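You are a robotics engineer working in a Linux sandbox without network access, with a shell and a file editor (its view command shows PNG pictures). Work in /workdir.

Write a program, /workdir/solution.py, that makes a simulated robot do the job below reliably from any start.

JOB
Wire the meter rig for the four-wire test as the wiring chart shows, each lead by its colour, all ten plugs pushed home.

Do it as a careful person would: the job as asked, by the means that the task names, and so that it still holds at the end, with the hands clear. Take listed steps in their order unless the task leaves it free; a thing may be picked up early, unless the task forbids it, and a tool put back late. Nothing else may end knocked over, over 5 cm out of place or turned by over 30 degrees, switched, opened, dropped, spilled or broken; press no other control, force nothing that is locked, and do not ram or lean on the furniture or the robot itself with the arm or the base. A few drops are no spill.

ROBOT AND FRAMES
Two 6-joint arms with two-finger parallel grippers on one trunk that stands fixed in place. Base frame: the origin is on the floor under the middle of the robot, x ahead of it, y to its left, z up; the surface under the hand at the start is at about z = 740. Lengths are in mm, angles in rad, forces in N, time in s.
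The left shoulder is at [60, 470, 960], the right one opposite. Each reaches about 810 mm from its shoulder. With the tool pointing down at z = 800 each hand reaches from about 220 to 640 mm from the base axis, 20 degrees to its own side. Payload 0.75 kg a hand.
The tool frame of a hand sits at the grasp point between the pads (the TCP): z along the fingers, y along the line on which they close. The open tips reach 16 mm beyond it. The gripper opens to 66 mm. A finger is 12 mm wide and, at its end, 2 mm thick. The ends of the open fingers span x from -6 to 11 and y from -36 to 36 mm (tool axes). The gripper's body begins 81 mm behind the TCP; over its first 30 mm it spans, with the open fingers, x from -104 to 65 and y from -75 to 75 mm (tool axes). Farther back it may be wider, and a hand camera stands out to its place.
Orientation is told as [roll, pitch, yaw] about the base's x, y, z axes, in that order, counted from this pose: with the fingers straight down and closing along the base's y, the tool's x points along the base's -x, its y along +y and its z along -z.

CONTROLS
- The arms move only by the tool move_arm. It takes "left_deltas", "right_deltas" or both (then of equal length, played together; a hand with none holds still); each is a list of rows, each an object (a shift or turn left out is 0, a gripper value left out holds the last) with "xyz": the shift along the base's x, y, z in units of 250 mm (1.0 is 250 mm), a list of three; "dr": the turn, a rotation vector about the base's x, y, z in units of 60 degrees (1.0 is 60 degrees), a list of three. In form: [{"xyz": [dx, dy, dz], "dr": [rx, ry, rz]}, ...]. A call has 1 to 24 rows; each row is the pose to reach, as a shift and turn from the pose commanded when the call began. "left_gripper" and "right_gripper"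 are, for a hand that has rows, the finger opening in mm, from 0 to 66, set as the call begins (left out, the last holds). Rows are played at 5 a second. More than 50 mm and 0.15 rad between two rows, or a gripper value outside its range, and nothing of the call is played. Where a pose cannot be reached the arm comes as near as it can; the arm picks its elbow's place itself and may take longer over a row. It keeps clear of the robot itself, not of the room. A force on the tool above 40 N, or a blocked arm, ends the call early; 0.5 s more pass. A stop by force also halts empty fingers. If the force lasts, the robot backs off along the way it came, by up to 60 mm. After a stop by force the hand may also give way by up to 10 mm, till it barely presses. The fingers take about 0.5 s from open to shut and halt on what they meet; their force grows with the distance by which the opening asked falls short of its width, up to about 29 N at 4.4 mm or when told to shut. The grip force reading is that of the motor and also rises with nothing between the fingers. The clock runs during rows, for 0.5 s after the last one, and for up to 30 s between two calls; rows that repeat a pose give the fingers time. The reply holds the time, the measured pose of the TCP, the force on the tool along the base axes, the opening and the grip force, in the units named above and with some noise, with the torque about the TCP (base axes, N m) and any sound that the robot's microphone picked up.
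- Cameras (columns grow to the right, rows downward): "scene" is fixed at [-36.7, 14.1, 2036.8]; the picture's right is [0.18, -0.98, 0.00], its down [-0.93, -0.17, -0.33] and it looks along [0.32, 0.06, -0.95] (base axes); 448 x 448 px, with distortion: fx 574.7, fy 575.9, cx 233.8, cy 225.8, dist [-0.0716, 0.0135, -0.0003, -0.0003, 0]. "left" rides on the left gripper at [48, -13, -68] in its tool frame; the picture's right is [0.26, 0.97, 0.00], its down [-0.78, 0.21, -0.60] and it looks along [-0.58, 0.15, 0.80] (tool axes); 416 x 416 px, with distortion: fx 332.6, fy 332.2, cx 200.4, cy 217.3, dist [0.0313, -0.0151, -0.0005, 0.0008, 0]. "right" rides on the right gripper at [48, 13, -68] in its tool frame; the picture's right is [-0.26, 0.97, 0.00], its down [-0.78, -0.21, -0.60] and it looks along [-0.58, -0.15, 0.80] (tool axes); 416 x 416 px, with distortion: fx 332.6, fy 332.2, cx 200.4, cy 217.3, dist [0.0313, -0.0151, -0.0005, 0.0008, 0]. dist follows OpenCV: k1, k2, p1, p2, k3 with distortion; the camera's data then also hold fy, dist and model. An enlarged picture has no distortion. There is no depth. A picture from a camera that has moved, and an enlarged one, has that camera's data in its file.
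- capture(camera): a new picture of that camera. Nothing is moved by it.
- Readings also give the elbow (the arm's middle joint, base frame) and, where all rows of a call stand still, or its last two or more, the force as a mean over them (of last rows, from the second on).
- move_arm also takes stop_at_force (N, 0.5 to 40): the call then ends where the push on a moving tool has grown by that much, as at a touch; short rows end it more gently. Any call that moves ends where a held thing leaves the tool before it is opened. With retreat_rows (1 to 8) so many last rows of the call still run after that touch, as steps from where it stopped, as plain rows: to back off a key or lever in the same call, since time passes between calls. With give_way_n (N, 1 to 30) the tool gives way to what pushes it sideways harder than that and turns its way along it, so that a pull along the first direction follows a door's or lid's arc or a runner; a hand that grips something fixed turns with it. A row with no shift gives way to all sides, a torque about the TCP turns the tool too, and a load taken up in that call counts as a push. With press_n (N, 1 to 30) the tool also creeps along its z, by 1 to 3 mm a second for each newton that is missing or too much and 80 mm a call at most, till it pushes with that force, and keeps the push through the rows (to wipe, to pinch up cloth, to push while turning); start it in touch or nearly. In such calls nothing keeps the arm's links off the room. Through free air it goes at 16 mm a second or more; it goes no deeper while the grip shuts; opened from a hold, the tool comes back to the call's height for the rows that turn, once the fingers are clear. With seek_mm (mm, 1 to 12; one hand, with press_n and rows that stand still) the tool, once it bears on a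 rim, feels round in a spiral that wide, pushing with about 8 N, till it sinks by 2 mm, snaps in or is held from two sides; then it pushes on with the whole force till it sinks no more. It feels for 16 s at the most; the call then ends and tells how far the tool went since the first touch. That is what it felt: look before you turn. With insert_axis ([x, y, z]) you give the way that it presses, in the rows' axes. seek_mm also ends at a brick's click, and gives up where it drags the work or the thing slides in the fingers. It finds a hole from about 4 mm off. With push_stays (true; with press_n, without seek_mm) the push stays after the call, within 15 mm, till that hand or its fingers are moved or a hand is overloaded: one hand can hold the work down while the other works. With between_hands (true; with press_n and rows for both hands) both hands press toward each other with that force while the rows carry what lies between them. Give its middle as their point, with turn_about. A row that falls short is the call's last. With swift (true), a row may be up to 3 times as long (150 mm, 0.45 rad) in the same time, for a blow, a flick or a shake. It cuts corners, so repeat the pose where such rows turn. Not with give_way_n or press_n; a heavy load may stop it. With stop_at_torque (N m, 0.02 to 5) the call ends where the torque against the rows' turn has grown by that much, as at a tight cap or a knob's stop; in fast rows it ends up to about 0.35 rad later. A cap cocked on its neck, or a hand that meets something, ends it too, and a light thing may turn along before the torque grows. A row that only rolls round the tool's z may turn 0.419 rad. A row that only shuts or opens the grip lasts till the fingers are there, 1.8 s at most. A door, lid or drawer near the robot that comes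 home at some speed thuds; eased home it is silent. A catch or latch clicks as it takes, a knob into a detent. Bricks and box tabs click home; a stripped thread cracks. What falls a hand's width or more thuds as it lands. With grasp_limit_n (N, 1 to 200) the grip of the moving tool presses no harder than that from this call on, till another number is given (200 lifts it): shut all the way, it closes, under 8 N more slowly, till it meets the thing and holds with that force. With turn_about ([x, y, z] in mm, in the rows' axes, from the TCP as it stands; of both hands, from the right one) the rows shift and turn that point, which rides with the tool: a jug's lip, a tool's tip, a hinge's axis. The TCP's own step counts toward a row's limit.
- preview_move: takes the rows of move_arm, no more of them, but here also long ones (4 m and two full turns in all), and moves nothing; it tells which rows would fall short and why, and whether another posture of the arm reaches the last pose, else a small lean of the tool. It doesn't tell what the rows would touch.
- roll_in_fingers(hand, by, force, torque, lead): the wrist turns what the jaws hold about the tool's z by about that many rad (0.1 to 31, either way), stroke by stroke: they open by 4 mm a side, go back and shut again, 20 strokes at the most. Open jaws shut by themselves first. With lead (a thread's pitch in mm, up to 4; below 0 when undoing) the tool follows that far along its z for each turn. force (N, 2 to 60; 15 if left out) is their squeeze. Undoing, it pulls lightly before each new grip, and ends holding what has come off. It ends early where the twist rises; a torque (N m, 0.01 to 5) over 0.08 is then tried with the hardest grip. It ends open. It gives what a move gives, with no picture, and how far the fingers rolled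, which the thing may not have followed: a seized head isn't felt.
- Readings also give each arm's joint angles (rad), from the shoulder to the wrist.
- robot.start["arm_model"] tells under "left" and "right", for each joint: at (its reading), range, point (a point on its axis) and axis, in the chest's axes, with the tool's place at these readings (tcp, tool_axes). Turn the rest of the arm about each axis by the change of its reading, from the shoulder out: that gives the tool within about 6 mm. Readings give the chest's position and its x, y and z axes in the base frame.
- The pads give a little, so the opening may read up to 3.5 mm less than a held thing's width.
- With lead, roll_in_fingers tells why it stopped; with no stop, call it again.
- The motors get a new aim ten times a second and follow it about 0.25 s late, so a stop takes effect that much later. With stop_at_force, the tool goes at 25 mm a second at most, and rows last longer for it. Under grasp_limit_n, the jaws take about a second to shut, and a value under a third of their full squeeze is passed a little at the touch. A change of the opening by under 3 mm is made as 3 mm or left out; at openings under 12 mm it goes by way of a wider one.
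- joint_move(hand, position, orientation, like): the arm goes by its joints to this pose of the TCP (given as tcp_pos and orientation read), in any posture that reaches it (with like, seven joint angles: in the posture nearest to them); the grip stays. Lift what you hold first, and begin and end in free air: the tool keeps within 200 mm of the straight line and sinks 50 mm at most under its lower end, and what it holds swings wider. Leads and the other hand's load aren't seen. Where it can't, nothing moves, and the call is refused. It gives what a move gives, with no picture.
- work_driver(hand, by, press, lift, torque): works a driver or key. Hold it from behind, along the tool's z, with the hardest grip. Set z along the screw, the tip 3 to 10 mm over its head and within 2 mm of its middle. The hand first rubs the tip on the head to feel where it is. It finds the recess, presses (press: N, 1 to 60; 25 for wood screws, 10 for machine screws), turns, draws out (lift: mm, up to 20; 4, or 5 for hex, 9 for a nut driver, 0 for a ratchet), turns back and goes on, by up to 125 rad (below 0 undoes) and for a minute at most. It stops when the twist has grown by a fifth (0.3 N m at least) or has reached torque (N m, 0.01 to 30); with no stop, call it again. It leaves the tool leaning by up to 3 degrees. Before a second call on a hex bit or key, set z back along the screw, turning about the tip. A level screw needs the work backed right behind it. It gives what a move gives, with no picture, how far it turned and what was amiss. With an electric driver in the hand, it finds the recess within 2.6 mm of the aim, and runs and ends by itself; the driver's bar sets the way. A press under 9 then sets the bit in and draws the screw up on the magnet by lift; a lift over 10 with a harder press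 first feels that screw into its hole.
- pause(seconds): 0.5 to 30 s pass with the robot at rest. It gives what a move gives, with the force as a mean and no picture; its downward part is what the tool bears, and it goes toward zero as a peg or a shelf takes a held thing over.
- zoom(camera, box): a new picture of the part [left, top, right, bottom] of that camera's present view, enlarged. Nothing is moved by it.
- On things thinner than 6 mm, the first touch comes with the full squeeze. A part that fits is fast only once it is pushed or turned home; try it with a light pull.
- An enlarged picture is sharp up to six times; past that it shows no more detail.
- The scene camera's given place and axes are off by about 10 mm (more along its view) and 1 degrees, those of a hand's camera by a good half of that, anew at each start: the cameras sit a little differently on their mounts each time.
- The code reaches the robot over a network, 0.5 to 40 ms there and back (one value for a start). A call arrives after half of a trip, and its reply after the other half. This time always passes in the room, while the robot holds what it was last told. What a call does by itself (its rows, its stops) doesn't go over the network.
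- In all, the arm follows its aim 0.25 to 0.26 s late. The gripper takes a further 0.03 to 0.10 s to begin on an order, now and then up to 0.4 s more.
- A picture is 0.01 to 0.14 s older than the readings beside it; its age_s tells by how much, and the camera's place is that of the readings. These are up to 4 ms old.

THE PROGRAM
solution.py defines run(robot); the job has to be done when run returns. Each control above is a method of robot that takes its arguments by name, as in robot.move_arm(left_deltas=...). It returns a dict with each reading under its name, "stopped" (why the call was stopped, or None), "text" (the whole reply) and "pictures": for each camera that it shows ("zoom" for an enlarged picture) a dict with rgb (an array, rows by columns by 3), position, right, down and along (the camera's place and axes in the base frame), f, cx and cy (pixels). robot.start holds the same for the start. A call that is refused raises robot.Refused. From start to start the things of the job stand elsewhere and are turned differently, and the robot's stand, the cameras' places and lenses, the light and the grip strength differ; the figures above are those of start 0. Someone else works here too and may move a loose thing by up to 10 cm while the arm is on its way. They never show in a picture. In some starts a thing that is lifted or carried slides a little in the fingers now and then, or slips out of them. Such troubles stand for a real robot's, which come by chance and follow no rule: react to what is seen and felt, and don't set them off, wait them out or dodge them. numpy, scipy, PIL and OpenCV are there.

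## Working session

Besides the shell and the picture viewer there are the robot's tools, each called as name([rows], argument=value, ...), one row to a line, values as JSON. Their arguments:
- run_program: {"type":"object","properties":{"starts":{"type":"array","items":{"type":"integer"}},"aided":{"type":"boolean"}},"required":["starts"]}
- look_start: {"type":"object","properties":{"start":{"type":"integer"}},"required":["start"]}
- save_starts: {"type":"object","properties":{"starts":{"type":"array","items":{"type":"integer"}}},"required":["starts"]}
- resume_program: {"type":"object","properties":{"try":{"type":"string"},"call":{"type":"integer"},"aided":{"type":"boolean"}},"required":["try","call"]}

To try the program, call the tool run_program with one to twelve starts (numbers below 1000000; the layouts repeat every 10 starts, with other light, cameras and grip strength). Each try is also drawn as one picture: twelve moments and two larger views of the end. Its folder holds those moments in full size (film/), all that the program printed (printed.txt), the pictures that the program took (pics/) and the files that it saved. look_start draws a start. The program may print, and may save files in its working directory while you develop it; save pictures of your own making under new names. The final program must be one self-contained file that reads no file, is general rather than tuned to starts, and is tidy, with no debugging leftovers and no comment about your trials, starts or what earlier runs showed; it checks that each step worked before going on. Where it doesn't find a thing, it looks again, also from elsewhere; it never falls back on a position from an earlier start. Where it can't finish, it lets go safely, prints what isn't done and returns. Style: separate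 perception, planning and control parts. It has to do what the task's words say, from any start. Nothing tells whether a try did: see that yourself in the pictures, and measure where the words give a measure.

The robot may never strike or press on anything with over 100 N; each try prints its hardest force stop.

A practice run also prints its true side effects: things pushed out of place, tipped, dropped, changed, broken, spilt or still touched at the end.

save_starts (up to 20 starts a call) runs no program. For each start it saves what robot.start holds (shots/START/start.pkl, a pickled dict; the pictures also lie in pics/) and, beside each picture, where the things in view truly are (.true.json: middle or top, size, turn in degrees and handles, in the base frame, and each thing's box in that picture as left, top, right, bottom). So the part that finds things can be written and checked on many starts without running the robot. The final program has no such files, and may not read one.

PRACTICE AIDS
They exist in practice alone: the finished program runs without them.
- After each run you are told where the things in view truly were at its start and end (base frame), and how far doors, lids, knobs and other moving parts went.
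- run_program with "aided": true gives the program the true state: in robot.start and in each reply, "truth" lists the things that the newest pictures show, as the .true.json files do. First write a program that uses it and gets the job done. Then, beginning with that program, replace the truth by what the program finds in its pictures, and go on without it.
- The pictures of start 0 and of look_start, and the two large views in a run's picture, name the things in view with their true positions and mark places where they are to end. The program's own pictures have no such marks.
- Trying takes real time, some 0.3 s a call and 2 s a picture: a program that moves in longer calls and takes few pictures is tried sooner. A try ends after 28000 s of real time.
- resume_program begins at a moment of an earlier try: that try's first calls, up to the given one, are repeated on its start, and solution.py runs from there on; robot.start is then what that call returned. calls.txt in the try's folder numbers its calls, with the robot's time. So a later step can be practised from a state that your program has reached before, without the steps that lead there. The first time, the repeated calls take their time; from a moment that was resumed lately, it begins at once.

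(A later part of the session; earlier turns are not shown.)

```bash
cd /workdir && cat src/45_plan.py
```

```text
# ======================================================================
# Planning
# ======================================================================

Grasp = namedtuple("Grasp", "pitch roll pinch backwards")
Step = namedtuple("Step", "plug socket side receiver keep_clear", defaults=((),))
Push = namedtuple("Push", "socket side")
Tug = namedtuple("Tug", "colour side pinch goal")
PLAIN_GRASP = Grasp(np.radians(15.0), 0.0, -19.0, False)


def tool_on_plug(grasp):
    """The tool's pose in the frame of the plug, with the fingertips clear of the mat."""
    rotation = tool_rotation(np.pi * grasp.backwards, grasp.pitch, grasp.roll)
    dip = 5.0 * abs(np.sin(grasp.pitch)) + (PICK_GAP / 2 + TIP_THICKNESS) * abs(np.sin(grasp.roll))
    return pose_of(rotation, (grasp.pinch, 0.0, max(-1.6, 1.0 + dip - BODY_HALF)) - rotation @ FINGERTIP)


def hand_points(gap):
    """Points on the fingers and on the gripper's body, in the tool frame."""
    fingers = [finger_corners(gap, sign, height)[4:] for sign in (1, -1) for height in np.arange(0.0, 96.0, 4.0)]
    middles = [(corners[:2] + corners[2:]) / 2 for corners in fingers]
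    body = np.array(list(product(np.linspace(-104, 65, 7), np.linspace(-75, 75, 7), (-81.0,))))
    return np.vstack(fingers + middles + [body, box_corners((35, -30, -90), (75, 30, -55))])


class Planner:
    """Chooses what to do next and how, from the wiring and the plugs that are in sockets."""

    HOVER, NEAREST_X = 70.0, 325.0
    EASY_BEND, LEAST_BEND = 1.1, 0.7

    def __init__(self, calibration, wiring, seated):
        self.calibration, self.wiring, self.seated = calibration, wiring, seated
        self.setbacks, self.asides, self.layers = Counter(), Counter(), Counter()
        self.pinched, self.last_colour = [], None

    def failures(self, colour):
        return sum(self.setbacks[colour, side] for side in SIDES)

    def forgive(self, colour):
        for side in SIDES:
            del self.setbacks[colour, side]

    def note_moved(self, colour):
        self.layers[colour] = max(self.layers.values(), default=0) + 1

    def sockets(self, colour):
        return [socket for socket, wanted in enumerate(self.wiring) if wanted == colour]

    def bend(self, side, tool):
        return self.calibration.arms[side].bend(tool)

    def clearance(self, tool, gap, but=None):
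        """The distance from the hand to the stand, the rig, its lugs and the plugs in it."""
        points = apply(tool, hand_points(gap))
        boxes = [(RIG_BOX.min(0), RIG_BOX.max(0)),
                 ((42.0, -RIG_HALF - 22.0, RIG_FOOT), (68.0, RIG_HALF + 22.0, RIG_FOOT + 5.0))]
        boxes += [((-PLUG_LENGTH, SOCKET_Y[socket] - 7.5, -7.5), (0.0, SOCKET_Y[socket] + 7.5, 7.5))
                  for socket in self.seated if socket != but]
        on_rig = apply(inverse(self.calibration.rig), points)
        return min(box_distance(points, (-999, -999, 0), (STAND_EDGE, 999, STAND_TOP)).min(),
                   *(box_distance(on_rig, *box).min() for box in boxes))

    def lies_before(self, plug, socket, depth=58.0, width=40.0):
        """Whether a loose plug lies so near a socket that a plug in it would be in the way."""
        ahead, aside, _ = apply(inverse(self.calibration.socket(socket)), middle_of(plug))
        return ahead > -depth and abs(aside) < width

    def grasp(self, side, plug, view=None):
        """The best way for that hand to take a loose plug, and its cost; None if there is none."""
        pinches = np.array([-19.0, -22.0, -16.0, -25.0, -13.0])
        costs = 0.15 * np.abs(pinches - pinches[self.failures(plug.colour) % 4]) + 1.0 * (pinches > -15.0)
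        if view:
            swept = np.array(list(product(np.arange(-6, 7, 1.5), (-13, -11, -9, 9, 11, 13), (4.0,))))
            costs += 25.0 * view.clutter(apply(plug.pose, swept + np.outer(pinches, X)[:, None])).mean(1)
        best = None
        for (pitch, pitch_cost), roll, backwards in product(((15, 0), (22, 1), (30, 3), (3, 7)), (0, -12, 12, -24, 24),
                                                            (False, True)):
            for pinch, cost in zip(pinches, costs + pitch_cost + roll ** 2 / 40.0 + 20.0 * backwards):
                if best and cost >= best[1]:
                    continue
                grasp = Grasp(np.radians(pitch), np.radians(roll), pinch, backwards)
                tool = plug.pose @ tool_on_plug(grasp)
                bend = self.bend(side, shifted(tool, self.HOVER * Z))
                if bend < self.LEAST_BEND:
                    break
                cost += 10.0 * max(0.0, self.EASY_BEND - bend)
                if (not best or cost < best[1]) and all(self.clearance(shifted(tool, up * Z), PICK_GAP) > 2.5
                                                        for up in (0.0, 15.0, 30.0)):
                    best = grasp, cost
        return best

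    def hover(self, side, plug, grasp, orbit):
        """A pose behind and over a grasp, swung round the plug, from which the camera shows all of it."""
        tool, middle = plug.pose @ tool_on_plug(grasp), middle_of(plug)
        back = (15.0 + 65.0 * grasp.pitch) * turn(tool_heading(tool) * Z)[:, 0]
        for share, up in product((1.0, -1.0, 0.6, -0.6, 0.0), self.HOVER + np.array([-8.0, 12.0, 32.0])):
            swing = flat_pose(*middle, -SIDES[side] * orbit * share) @ pose_of(position=-middle)
            pose = swing @ shifted(tool, up * Z - back)
            if self.bend(side, pose) >= self.LEAST_BEND and self.clearance(pose, WIDE_GAP) > 12.0:
                return pose
        return shifted(tool, self.HOVER * Z)

    def way_from_under_plugs(self, plug):
        """The shift that draws a loose plug from under those that are home."""
        rig = self.calibration.rig
        overhang = max(apply(inverse(rig) @ plug.pose, PLUG_BOX)[:, 0]) + PLUG_LENGTH
        under = overhang > 0 and any(self.lies_before(plug, socket, 85.0, 35.0) for socket in self.seated)
        return -overhang * rig[:3, 0] * under

    def way_from_under_cords(self, side, tool, plug, cover):
        """The shift along itself that draws a gripped plug from under the cords over it; None if there is no such."""
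        if bool(cover.front) == bool(cover.rear):
            return None if cover.front else np.zeros(3)
        for distance in (48.0, 36.0, 24.0):
            way = (distance if cover.rear else -distance) * unit(plug.pose[:3, 0] * (X + Y))
            ends = [shifted(tool, way + up * Z) for up in (4.0, self.HOVER)]
            tip = apply(inverse(self.calibration.rig), apply(plug.pose, PLUG_TIP) + way)
            if (cover.front or box_distance(tip, RIG_BOX.min(0), RIG_BOX.max(0)) > PLUG_LENGTH) and all(
                    self.bend(side, end) >= self.LEAST_BEND and self.clearance(end, PICK_GAP) > 8.0 for end in ends):
                return way
        return None

    def is_anchored(self, colour):
        return any(socket in self.seated for socket in self.sockets(colour))

    def seat(self, side, socket, held):
        """The plug's pose in the socket, rolled so that the arm reaches it with ease; None if it cannot."""
        best = None
        for roll in (0, 10, 20, 28):
            seat = self.calibration.socket(socket) @ pose_of(turn(-SIDES[side] * np.radians(roll) * X))
            tool = seat @ inverse(held)
            bend = self.bend(side, tool)
            if bend >= self.EASY_BEND and self.clearance(tool, BODY_HALF * 2, but=socket) > 1.0:
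                best = seat
                if bend >= 1.3:
                    break
        return best

    def servers(self, socket):
        """The hands that can push a plug into a socket, the nearer one first."""
        held = inverse(tool_on_plug(PLAIN_GRASP))
        sides = sorted(SIDES, key=lambda side: -SIDES[side] * self.calibration.socket(socket)[1, 3])
        return sides[:1] + [side for side in sides[1:] if self.seat(side, socket, held) is not None]

    def taker(self, plug, servers=tuple(SIDES)):
        """The hand that had best take a loose plug, favouring those that can plug it in; None if neither can."""
        options = [(found[1] + 8.0 * (side not in servers) + 2.0 * (side != servers[0])
                    + 4.0 * self.setbacks[plug.colour, side], side)
                   for side, found in ((side, self.grasp(side, plug)) for side in SIDES) if found]
        return min(options)[1] if options else None

    def covered(self, colours, points, margin=25.0):
        """Which points lie where the cords of these leads will hang."""
        ahead, aside, _ = np.moveaxis(apply(inverse(self.calibration.rig), points), -1, 0)
        covered = np.zeros(aside.shape, bool)
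        for colour in colours:
            left, right = (SOCKET_Y[socket] for socket in self.sockets(colour))
            depth = PLUG_LENGTH + 0.35 * np.sqrt(CORD_LENGTH ** 2 - (left - right) ** 2)
            covered |= (ahead > -depth - 0.5 * margin) & (aside < left + margin) & (aside > right - margin)
        return covered

    def way_out(self, plug, colours):
        """How far a loose plug has to be moved to be clear of the cords of these leads."""
        shifts = np.multiply.outer(np.arange(0.0, 600.0, 20.0), [Y, -Y, -X])
        points = apply(plug.pose, np.outer([0.0, -PLUG_LENGTH], X)) + shifts[:, :, None]
        clear = ~self.covered(colours, points).any(-1) & (points[..., 0].min(-1) > self.NEAREST_X - PLUG_LENGTH)
        return 20.0 * np.argmax(clear.any(-1))

    def lies_on(self, upper, lower, loose, crossings):
        """How far one lead is seen to lie across another, or was laid down so, from 0 to 1."""
        above, below = ([middle_of(plug)[1] for plug in loose if plug.colour == colour] for colour in (upper, lower))
        laid = self.layers[upper] > self.layers[lower] and min(above) < max(below) and min(below) < max(above)
        return ramp(crossings[upper, lower] - crossings[lower, upper] + 40.0 * laid, 8.0, 48.0)

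    def order(self, loose, crossings):
        """The order of the unfinished leads in which they get least in each other's way."""
        colours = sorted({plug.colour for plug in loose})
        urgency = {colour: 400.0 * self.is_anchored(colour) + 200.0 * (colour == self.last_colour)
                   + 5.0 * self.asides[colour] - 120.0 * self.failures(colour) for colour in colours}
        costs = {}

        def clearing(colour, earlier):
            if (colour, earlier) not in costs:
                ways = [self.way_out(plug, earlier) for plug in loose if plug.colour == colour]
                costs[colour, earlier] = (sum(way + 100.0 * (way > 0) for way in ways)
                                          + 450.0 * sum(self.lies_on(colour, lower, loose, crossings) for lower in earlier))
            return costs[colour, earlier]

        return min(permutations(colours), key=lambda order: sum(
            clearing(colour, frozenset(order[:place])) + min(place, 1 + 0.1 * place) * urgency[colour]
            for place, colour in enumerate(order)))

    def pairs(self, colour, loose):
        """The loose plugs of a lead with their sockets, the one nearer the middle first."""
        sockets = [socket for socket in self.sockets(colour) if socket not in self.seated]
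        plugs = sorted([plug for plug in loose if plug.colour == colour], key=lambda plug: -plug.score)
        if len(sockets) == 1 or len(plugs) == 1:
            return [(plug, min(sockets, key=lambda socket: abs(self.calibration.socket(socket)[1, 3] - plug.pose[1, 3])))
                    for plug in plugs]
        pairs = zip(sorted(plugs[:2], key=lambda plug: -plug.pose[1, 3]), sockets)
        return sorted(pairs, key=lambda pair: abs(pair[0].pose[1, 3]))

    def step_aside(self, plug, keep_clear):
        """The step that moves a loose plug out of the way; None if that has been tried enough."""
        side = self.taker(plug) if self.asides[plug.colour] < 5 else None
        if side:
            self.asides[plug.colour] += 1
            return Step(plug, None, side, side, keep_clear)
        return None

    def next_step(self, loose, crossings):
        """The most promising step; None if no loose plug is wanted and within reach."""
        sure = [plug for plug in loose if plug.score >= SURE_SCORE]
        for plugs in (sure, loose):
            order = self.order(plugs, crossings)
            for colour in order:
                for plug, socket in self.pairs(colour, plugs):
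                    servers = self.servers(socket)
                    side = self.taker(plug, servers)
                    if not side:
                        continue
                    self.last_colour = colour
                    for other in sorted(sure, key=lambda other: -abs(other.pose[1, 3])):
                        if other.colour == colour:
                            blocks = other is not plug and side in servers and self.lies_before(other, socket)
                        else:
                            blocks = self.way_out(other, [colour]) > 0
                        aside = blocks and self.step_aside(other, {colour, *order[:order.index(other.colour)]})
                        if aside:
                            return aside
                    return Step(plug, socket if side in servers else None, side, servers[0])
        return None

    def kinking(self, plug, places, loose):
        """How far laying a plug down at each of these places would push its cord back on itself."""
        ends = [other.pose for other in loose if other.colour == plug.colour]
        ends += [self.calibration.socket(socket) for socket in self.sockets(plug.colour) if socket in self.seated]
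        bight = np.mean([apply(end, -0.45 * CORD_LENGTH * X) for end in ends], axis=0)
        ways = (places[:, :3, 3] - bight) * (X + Y)
        slack = np.linalg.norm(plug.pose[:2, 3] - bight[:2]) - np.linalg.norm(ways, axis=1)
        return 0.8 * np.maximum(0.0, slack) + 70.0 * (1.0 - np.sum(unit(ways) * places[:, :3, 0], axis=1))

    def resting_place(self, step, held, tool, loose, views):
        """A free place at which this hand can lay its plug down and the receiver can take it."""
        places = np.array([flat_pose(x, y, self.calibration.mat_z(x, y) + BODY_HALF, heading)
                           for x in np.arange(self.NEAREST_X, self.calibration.rig[0, 3] - 69.0, 12.0)
                           for y in np.arange(-348.0, 450.0, 12.0) for heading in np.radians((0, -35, 35, -70, 70))])
        footprint = np.array(list(product(np.arange(-44.0, 13.0, 3.0), np.arange(-15.0, 16.0, 3.0), (0.0,))))
        points = footprint @ places[:, :3, :3].transpose(0, 2, 1) + places[:, None, :3, 3]
        costs = 600.0 * np.max([view.clutter(points) for view in views], axis=0).mean(1)
        costs += 0.3 * np.linalg.norm(places[:, :2, 3] - tool[:2, 3], axis=1) + 70.0 * np.abs(places[:, 1, 0])
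        costs += self.kinking(step.plug, places, loose)
        costs += 500.0 * self.covered(step.keep_clear, points, 35.0).any(1)
        costs += 1.2 * np.maximum(0.0, 45.0 - SIDES[step.receiver] * places[:, 1, 3]) * (step.receiver != step.side)
        for other in loose:
            if other is not step.plug:
                costs += 300.0 * (np.linalg.norm(points - middle_of(other), axis=-1).min(1) < 25.0)
        for socket in set(self.sockets(step.plug.colour)) & set(self.seated):
            rear = apply(self.calibration.socket(socket), -PLUG_LENGTH * X)
            costs += 10.0 * np.maximum(0.0, np.linalg.norm(points[:, 0] - rear, axis=1) - 0.82 * CORD_LENGTH)
        for place, roll in product(places[np.argsort(costs)], np.radians((0.0, 10.0, 20.0))):
            rolled = shifted(place, 9.0 * roll * Z) @ pose_of(turn(-SIDES[step.side] * roll * X))
            laying = rolled @ inverse(held)
            if (abs(tool_heading(laying) - tool_heading(tool)) < 2.1 and self.bend(step.side, laying) >= 0.9
                    and self.bend(step.receiver, place @ tool_on_plug(PLAIN_GRASP)) >= 0.9
                    and self.clearance(laying, PICK_GAP) > 5.0):
                return rolled
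        return None

    def pinch(self, side, stretch):
        """The tool pose at which that hand pinches a stretch of cord on the mat; None if it cannot."""
        for pitch, roll, heading in product((0, 15, 30), (0, -12, 12), (0.0, np.pi)):
            rotation = tool_rotation(heading, *np.radians((pitch, roll)))
            tool = stretch @ pose_of(rotation, -rotation @ FINGERTIP - (CORD_RADIUS - 0.04 * pitch) * Z)
            if self.bend(side, shifted(tool, self.HOVER * Z)) >= self.LEAST_BEND and all(
                    self.clearance(shifted(tool, up * Z), CORD_GAP) > 3.0 for up in (0.0, 15.0, 30.0)):
                return tool
        return None

    def tug(self, colour, loose, traces):
        """Where to take the cord of a plug that cannot be taken itself, and where to draw it; None if nowhere."""
        stuck = [apply(plug.pose, -(PLUG_LENGTH + 15.0) * X) for plug in loose if plug.colour == colour][:1]
        homes = [apply(self.calibration.socket(socket), -PLUG_LENGTH * X)
                 for socket in self.sockets(colour) if socket in self.seated]
        others = np.vstack([points for other, points in traces.items() if other != colour])
        near_rig = self.calibration.rig[0, 3] - PLUG_LENGTH - 75.0

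        def cost(stretch):
            place, beside = stretch[:3, 3], np.abs(apply(inverse(stretch), others)[:, :2])
            return (sum(np.linalg.norm(place - end) for end in stuck) - 0.6 * sum(np.linalg.norm(place - end) for end in homes)
                    + 10.0 * np.sum(np.all(beside < (11.0, CORD_GAP / 2 + 6.0), axis=1)) + 2.5 * max(0.0, place[0] - near_rig)
                    + 150.0 * sum(np.linalg.norm(place - tried) < 15.0 for tried in self.pinched))

        for stretch in sorted(cord_stretches(traces[colour]), key=cost):
            place = stretch[:3, 3]
            goals = np.array([(x, place[1] + aside, place[2]) for x in (270.0, 300.0, 330.0)
                              for aside in np.arange(-150.0, 151.0, 15.0)])
            gains = np.minimum(np.linalg.norm(goals - (stuck or [place])[0], axis=1), 230.0) - 0.5 * goals[:, 0]
            for home in homes:
                slack = 0.92 * CORD_LENGTH - np.linalg.norm(place - stuck[0]) if stuck else np.linalg.norm(place - home)
                gains -= 3.0 * np.maximum(0.0, np.linalg.norm(goals - home, axis=1) - slack)
            gains -= 0.1 * np.abs(goals[:, 1] - place[1])
            for side in sorted(SIDES, key=lambda side: -SIDES[side] * place[1]):
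                tool = self.pinch(side, stretch)
                for goal in goals[np.argsort(-gains)[:20]] if tool is not None else ():
                    end = shifted(tool, goal - place)
                    if self.bend(side, end) >= self.LEAST_BEND and self.clearance(end, CORD_GAP) > 10.0:
                        self.pinched.append(place)
                        return Tug(colour, side, tool, end)
        return None
```

```bash
cd /workdir && cat src/60_bench.py src/50_hand.py
```

```text
# ======================================================================
# Control: looking round the bench
# ======================================================================


def side_pose(side, x, y, z, heading=0.0, pitch=0.0, roll=0.0):
    """A tool pose given in degrees for the left hand, mirrored for the right one."""
    sign = SIDES[side]
    return pose_of(tool_rotation(*np.radians([sign * heading, pitch, -sign * roll])), (x, sign * y, z))


class Bench:
    """Both hands, and what their cameras and ears have found out.

    seated tells for each socket with a plug in it how far that plug stands out.
    """

    LOOKOUT = (405, 330, 1060, -95, -15)
    OTHER_VIEWS = ((400, 70, 950, -8, 0), (300, 110, 960, -8, -12), (330, 330, 980, -8, -12), (440, 310, 960, -8, -8))
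    FINGER_VIEWS = ((400, 330, 980, 17, 35), (400, 380, 1020, 35, 50), (380, 330, 900, 0, -15))
    SEARCH_VIEWS = ((330, 70, 950, -12, 17), (350, 160, 920, -9, 14), (380, 280, 950, -30, 14))
    RIG_VIEWS = ((-90, 150, 90, 0, 15, 0), (-50, 190, 55, -20, 25, 0), (-40, 110, 110, 20, 5, 0),
                 (-130, 60, 60, -25, 20, 0), (-45, 30, 55, 0, 25, 20), (-45, -40, 55, 0, 25, 30),
                 (-140, -20, 70, 10, 30, 5), (-45, 100, 50, 0, 15, 25), (-65, 180, 50, 0, 15, 0))
    SOCKET_VIEWS = ((-45, 10, 60, 0, 12, 10), (-70, 30, 65, -15, 15, 10), (-35, 0, 75, 10, 10, 20))
    CHART_VIEWS = ((380, 100, 1020, -17, 60), (380, 130, 1020, -33, 52), (400, 120, 1030, -20, 42), (380, 60, 1020, -3, 60))
    SURELY_HOME, HOME_WITHIN, CATCH_WITHIN = 0.3, 0.8, 4.5

    def __init__(self, robot):
        self.calibration = Calibration(robot.start)
        self.hands = {side: Hand(robot, side, self.calibration.arms[side]) for side in SIDES}
        self.seated, self.snapped, self.loose, self.views = {}, set(), [], []

    def park(self, hand):
        hand.travel(side_pose(hand.side, *self.LOOKOUT))
        hand.grip(WIDE_GAP)

    def clear_hands(self):
        """Open the fingers and take both hands up and away, as far as they will go."""
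        for hand in self.hands.values():
            for _ in range(3):
                with suppress(Trouble):
                    if hand.pose[2, 3] < SOCKET_Z + 100.0:
                        hand.relax()
                        hand.grip(max(hand.gap, PICK_GAP))
                        hand.slide(-60.0 * hand.pose[:3, 2])
                    self.park(hand)
                    break

    def calibrate(self):
        for hand in self.hands.values():
            self.see_fingers(hand)
        for hand in self.hands.values():
            self.search_rig(hand)
            self.see_rig(hand)
            self.park(hand)

    def see_fingers(self, hand):
        for view in self.FINGER_VIEWS:
            hand.move(side_pose(hand.side, *view), gap=WIDE_GAP, hold=1)
            fit = fit_fingers(hand.look(), hand.look_closely(), hand.gap, hand.model.mount)
            debug('fingers', hand.side, fit and (fit.found, fit.share))
            if fit:
                return self.calibration.add_fingers(hand.side, fit)
        raise Trouble(f"the {hand.side} camera does not show its fingers")

    def search_rig(self, hand):
        for view in self.SEARCH_VIEWS:
            hand.move(side_pose(hand.side, *view), hold=2)
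            details = hand.look_closely()
            fit = find_rig(hand.look(), details)
            debug('search', hand.side, fit and (fit.found, fit.share))
            if fit:
                self.calibration.add_sighting(hand.side, details[0], fit)
                return self.calibration.solve()
        raise Trouble(f"the {hand.side} camera does not find the rig")

    def see_rig(self, hand):
        """Sight the rig from many postures, which tells the joints' offsets."""
        calibration = self.calibration
        for view in self.RIG_VIEWS:
            pose = shifted(calibration.rig @ side_pose(hand.side, *view), -0.7 * calibration.rig[1, 3] * Y)
            angles, miss = hand.model.solve(pose, hand.angles)
            if miss > 0.1 or angles[2] < 0.7:
                debug('skip', view)
                continue
            hand.move(pose, hold=2)
            details = hand.look_closely()
            hand.model.note_mount(hand.reported, details[0].told)
            fit = fit_rig(details, calibration.rig, 7.0) or fit_rig(details, calibration.rig, 16.0)
            debug(' view', fit and (fit.found, round(fit.share, 2)))
            if fit:
                calibration.add_sighting(hand.side, details[0], fit)
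                calibration.solve()
        debug('offsets', np.degrees(hand.model.offsets), 'rig', pose_step(calibration.rig) * [1, 1, 1, 57.3, 57.3, 57.3])

    def read_wiring(self):
        """The colour of the lead that belongs in each socket."""
        for hand in self.hands.values():
            for view in self.CHART_VIEWS:
                hand.travel(side_pose(hand.side, *view))
                wiring = read_chart(hand.look(), self.calibration.rig)
                if wiring:
                    self.park(hand)
                    return wiring
            self.park(hand)
        raise Trouble("the wiring chart cannot be read")

    def mat_view(self, picture, *bounds):
        solids = [Solid(apply(self.calibration.rig, RIG_BOX))]
        solids += [Solid(apply(self.seated_pose(socket), np.vstack([PLUG_BODY.corners, PLUG_RELIEF.corners])))
                   for socket in self.seated]
        return MatView(picture, self.calibration, solids, *bounds)

    def possible(self, plugs):
        """The plugs without those that would lie inside the rig."""
        into = inverse(self.calibration.rig)
        return [plug for plug in plugs
                if box_distance(apply(into @ plug.pose, 0.5 * PLUG_TIP), RIG_BOX.min(0), RIG_BOX.max(0)) > -3.0]

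    def survey(self, colours):
        """Find the loose plugs from both lookouts."""
        self.views = [self.mat_view(picture) for hand in self.hands.values() for picture in hand.look_closely(244)]
        self.loose = self.possible(distinct([plug for view in self.views for plug in view.plugs(colours)]))

    def search(self, colours):
        """Look for more loose plugs from other places."""
        for hand in self.hands.values():
            for view in self.OTHER_VIEWS:
                hand.travel(side_pose(hand.side, *view))
                self.views.append(self.mat_view(hand.look()))
                self.loose = self.possible(distinct(self.loose + self.views[-1].plugs(colours)))
            self.park(hand)

    def look_again(self, hand, plug):
        """A close look at a loose plug: the plug as it seems to lie now, if it is seen, and the view of it."""
        middle = middle_of(plug)
        for picture in (lambda: hand.look_at(middle + box_corners((-50, -50, 0), (50, 50, 12))), hand.look):
            view = self.mat_view(picture(), middle[:2] - 150.0, middle[:2] + 150.0)
            near = [seen for seen in self.possible(view.plugs([plug.colour], 0.5))
                    if np.linalg.norm(middle_of(seen) - middle) < (70.0 if seen.score > 0.65 else 15.0)]
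            if near:
                return min(near, key=lambda seen: np.linalg.norm(middle_of(seen) - middle)), view
        return None, None

    def see_held(self, hand, colour, held):
        """The pose of the plug in the tool frame, or None if it is not made out; and whether a cord rides on its pin."""
        if not hand.holds_plug:
            raise Trouble(f"the {colour} plug is not in the fingers")
        picture = hand.look_at(apply(hand.pose @ held, PLUG_BOX))
        seen = fit_held_plug(picture, colour, held, hand.gap)
        return seen, seen is not None and cord_on_pin(picture, colour, seen)

    def see_socket(self, hand, socket, colour, views=()):
        """Note what is in a socket, as seen from where the hand is, or from as many of these views as it takes."""
        seat, outs = self.calibration.socket(socket), []
        for view in views or (None,):
            if view:
                hand.travel(seat @ side_pose(hand.side, *view), gap=WIDE_GAP)
            plug = fit_seated_plug(hand.look_at(apply(seat, PLUG_BOX * 1.2)), colour, seat)
            if plug:
                outs.append(-apply(inverse(seat), plug.pose[:3, 3])[0])
                if np.mean(outs) < self.SURELY_HOME:
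                    break
        self.seated.pop(socket, None)
        if outs:
            self.seated[socket] = np.median(outs)
        if views and self.seated.get(socket, np.inf) > self.CATCH_WITHIN:
            self.snapped.discard(socket)

    def inspect(self, sockets, wiring):
        """See what is in these sockets, each with the nearer hand."""
        for hand in self.hands.values():
            sign = SIDES[hand.side]
            own = [socket for socket in sockets if sign * self.calibration.socket(socket)[1, 3] > 0]
            for socket in sorted(own, key=lambda socket: sign * socket):
                self.see_socket(hand, socket, wiring[socket], self.SOCKET_VIEWS)
            if own:
                self.park(hand)

    def seated_pose(self, socket):
        return along(self.calibration.socket(socket), -self.seated[socket])

    def is_home(self, socket):
        """Whether a plug has snapped into the socket and is not seen to stand out."""
        return socket in self.snapped and self.seated.get(socket, np.inf) < self.HOME_WITHIN
# ======================================================================
# Control: one hand
# ======================================================================


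class Trouble(Exception):
    """A step did not work."""


class Hand:
    """Moves one hand to true poses, leading each joint by the lag of its friction."""

    ROW_TURN, ROWS = 0.11, 24
    LAG = np.array([0.001, 0.0125, 0.005, 0.002, 0.002, 0.002])

    def __init__(self, robot, side, model):
        self.robot, self.side, self.model = robot, side, model
        self.heard = ""
        self.read(robot.start)
        self.aim = self.angles.copy()

    def read(self, reply):
        self.reported = reported_tool(reply, self.side)
        rounded = np.array(reply[f"{self.side}_joint angles"])[Kinematics.MOVING]
        self.angles = self.model.kinematics.solve(self.reported, rounded)[0]
        self.gap = reply[f"{self.side}_finger_gap"]
        self.force = np.array(reply[f"{self.side}_ft_force"])
        self.heard += str(reply.get("heard") or "")
        debug_set(self, reply)

    def has_heard(self, sound):
        """Whether that sound was heard since this was last asked."""
        heard, self.heard = sound in self.heard, self.heard.replace(sound, "")
        return heard

    @property
    def pose(self):
        return self.model.tool(self.angles)

    def look(self, box=(0, 0, PICTURE_SIZE, PICTURE_SIZE)):
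        """A picture of that part of the hand camera's view."""
        try:
            data = self.robot.zoom(camera=self.side, box=[int(edge) for edge in box])["pictures"]["zoom"]
        except self.robot.Refused as refusal:
            raise Trouble(f"a picture of the {self.side} camera was refused: {refusal}") from refusal
        return HandPicture(data, self.model, self.angles, self.gap)

    @property
    def holds_plug(self):
        return 7.5 <= self.gap <= 13.3

    def look_closely(self, size=PICTURE_SIZE // 2):
        """The whole view in four enlarged parts."""
        return [self.look((left, top, left + size, top + size))
                for left, top in product((0, PICTURE_SIZE - size), repeat=2)]

    def look_at(self, points):
        """An enlarged picture of these points."""
        lens = self.robot.start["pictures"][self.side]
        local = apply(inverse(self.pose @ self.model.mount), points)
        pixels = local[:, :2] / np.maximum(local[:, 2:], 1.0) * lens["f"] + (lens["cx"], lens["cy"])
        pixels = np.clip(pixels, 0, PICTURE_SIZE)
        size = np.clip(np.ptp(pixels, axis=0).max(), PICTURE_SIZE // 5, PICTURE_SIZE).round()
        corner = np.clip((pixels.min(0) + pixels.max(0) - size) / 2, 0, PICTURE_SIZE - size).round()
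        return self.look(np.r_[corner, corner + size])

    def send(self, steps, gap=None, **options):
        """Play rows of shift and turn; returns why the call was stopped, if it was."""
        options[f"{self.side}_deltas"] = [{"xyz": (step[:3] / 250.0).tolist(), "dr": (step[3:] * 3 / np.pi).tolist()}
                                          for step in steps]
        if gap is not None:
            options[f"{self.side}_gripper"] = float(gap)
        try:
            reply = self.robot.move_arm(**options)
        except self.robot.Refused as refusal:
            raise Trouble(f"a move of the {self.side} arm was refused: {refusal}") from refusal
        self.read(reply)
        if reply["stopped"]:
            self.relax()
        return reply["stopped"]

    def path(self, poses, pace):
        """Joint angles along straight lines through the poses, slowing down toward the last."""
        path, start = [self.angles], self.pose
        for end in poses:
            gap = pose_gap(start, end)
            count = int(np.ceil(max(np.linalg.norm(gap[:3]) / pace, np.linalg.norm(gap[3:]) / self.ROW_TURN, 1e-6)))
            shares = np.arange(1, count + 1) / count
            if end is poses[-1] and count > 1:
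                shares = np.r_[shares[:-1], 1.0 - 0.3 / count, 1.0]
            for share in shares:
                angles, miss = self.model.solve(blend(start, end, share), path[-1])
                if miss > 1.0:
                    raise Trouble(f"the {self.side} arm cannot reach {end[:3, 3].round()}")
                path.append(angles)
            start = end

    def move(self, *poses, pace=30.0, hold=0, gap=None, most_drag=None):
        """Go through the poses in free air; with most_drag, by short stretches and only while nothing holds the hand back."""
        path = self.path(poses, pace)
        slack, aims = np.clip(self.aim - self.angles, -self.LAG, self.LAG), []
        for before, angles in zip(path, path[1:]):
            slack = np.clip(slack + 10.0 * (angles - before), -self.LAG, self.LAG)
            aims.append(angles + slack)
        aims += aims[-1:] * hold
        rows = 2 if most_drag else self.ROWS
        for first in range(0, len(aims), rows):
            chunk = aims[first:first + rows]
            stopped = self.send([pose_gap(self.model.tool(self.aim), self.model.tool(aim)) for aim in chunk], gap)
            if stopped:
                raise Trouble(f"the {self.side} arm was stopped: {stopped}")
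            self.aim = chunk[-1]
            drag = np.linalg.norm(pose_gap(self.pose, self.model.tool(path[:first + rows + 1][-1]))[:3])
            debug_if(most_drag and drag > 12, '   drag', drag.round(), self.pose[:3, 3].round(), self.force)
            if most_drag and drag > most_drag:
                raise Trouble(f"something holds the {self.side} hand back")
        self.aim = self.angles + slack

    def travel(self, pose, gap=None):
        """Go to a far pose, turning the wrist the way that stays within its range."""
        first, last = tool_heading(self.pose), tool_heading(pose)
        middle = pose_of(tool_rotation((first + last) / 2, 0.2), blend(self.pose, pose, 0.5)[:3, 3])
        route = (middle, pose) if abs(last - first) > 2.0 else (pose,)
        self.move(*route, hold=1, gap=gap)

    def point_jacobian(self, point, angles):
        """How a point of the tool frame shifts and turns with each joint."""
        tool, jacobian = self.model.kinematics.jacobian(angles + self.model.offsets)
        return np.vstack([jacobian[:3] + np.cross(jacobian[3:].T, tool[:3, :3] @ point).T, jacobian[3:]])

    def compliance(self, point, pose):
        """How far a point of the tool frame shifts and turns for each newton along the base axes, at a tool pose."""
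        jacobian = self.point_jacobian(point, self.model.solve(pose, self.angles)[0])
        return jacobian / Kinematics.STIFFNESS @ jacobian[:3].T

    def slide(self, shift, point=(0.0, 0.0, 0.0), pace=10.0, hold=0, gap=None):
        """Shift a point of the tool frame in free air. Rows that do not turn are played more exactly."""
        jacobian = self.point_jacobian(point, self.angles)
        to_joints, to_point = np.linalg.inv(jacobian)[:, :3], jacobian[:3]
        start, command = self.aim - self.angles, np.array(shift, float)
        for _ in range(60):
            slack = np.clip(start + to_joints @ command, -self.LAG, self.LAG)
            command += 0.7 * (shift - to_point @ (start + to_joints @ command - slack))
        count = min(int(np.linalg.norm(shift) / pace) + 1, self.ROWS - hold)
        shares = np.r_[np.arange(1, count + 1) / count, np.ones(hold)]
        stopped = self.send([np.r_[command - (1.0 - share) * np.asarray(shift), np.zeros(3)] for share in shares], gap)
        if stopped:
            raise Trouble(f"the {self.side} arm was stopped: {stopped}")
        self.aim = self.angles + slack

    def press(self, shift, rows=1):
        """Shift the command while the hand is in touch with something; returns why it was stopped, if it was."""
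        aim = self.model.solve(shifted(self.model.tool(self.aim), shift), self.aim)[0]
        stopped = self.send([np.r_[shift, np.zeros(3)] * (row + 1) / rows for row in range(rows)])
        if not stopped:
            self.aim = aim
        return stopped

    @property
    def lead(self):
        """How far the command lies from where the hand is."""
        return np.linalg.norm(pose_gap(self.pose, self.model.tool(self.aim))[:3])

    def unload(self, point):
        """Take back the push on a point of the tool frame."""
        self.press(self.compliance(point, self.pose)[:3] @ self.force, rows=2)

    def relax(self):
        """Take the pose that the hand is in as its command."""
        self.aim = self.angles.copy()

    def grip(self, gap, rows=3, **options):
        self.send([np.zeros(6)] * rows, gap, **options)

    def bring(self, point, place, within, tries=3):
        """Slide a point of the tool frame to a place; returns what is left of the way."""
        for attempt in range(tries + 1):
            way = place - apply(self.pose, point)
            if np.linalg.norm(way) < within or attempt == tries:
                return way
            self.slide(way, point)
```

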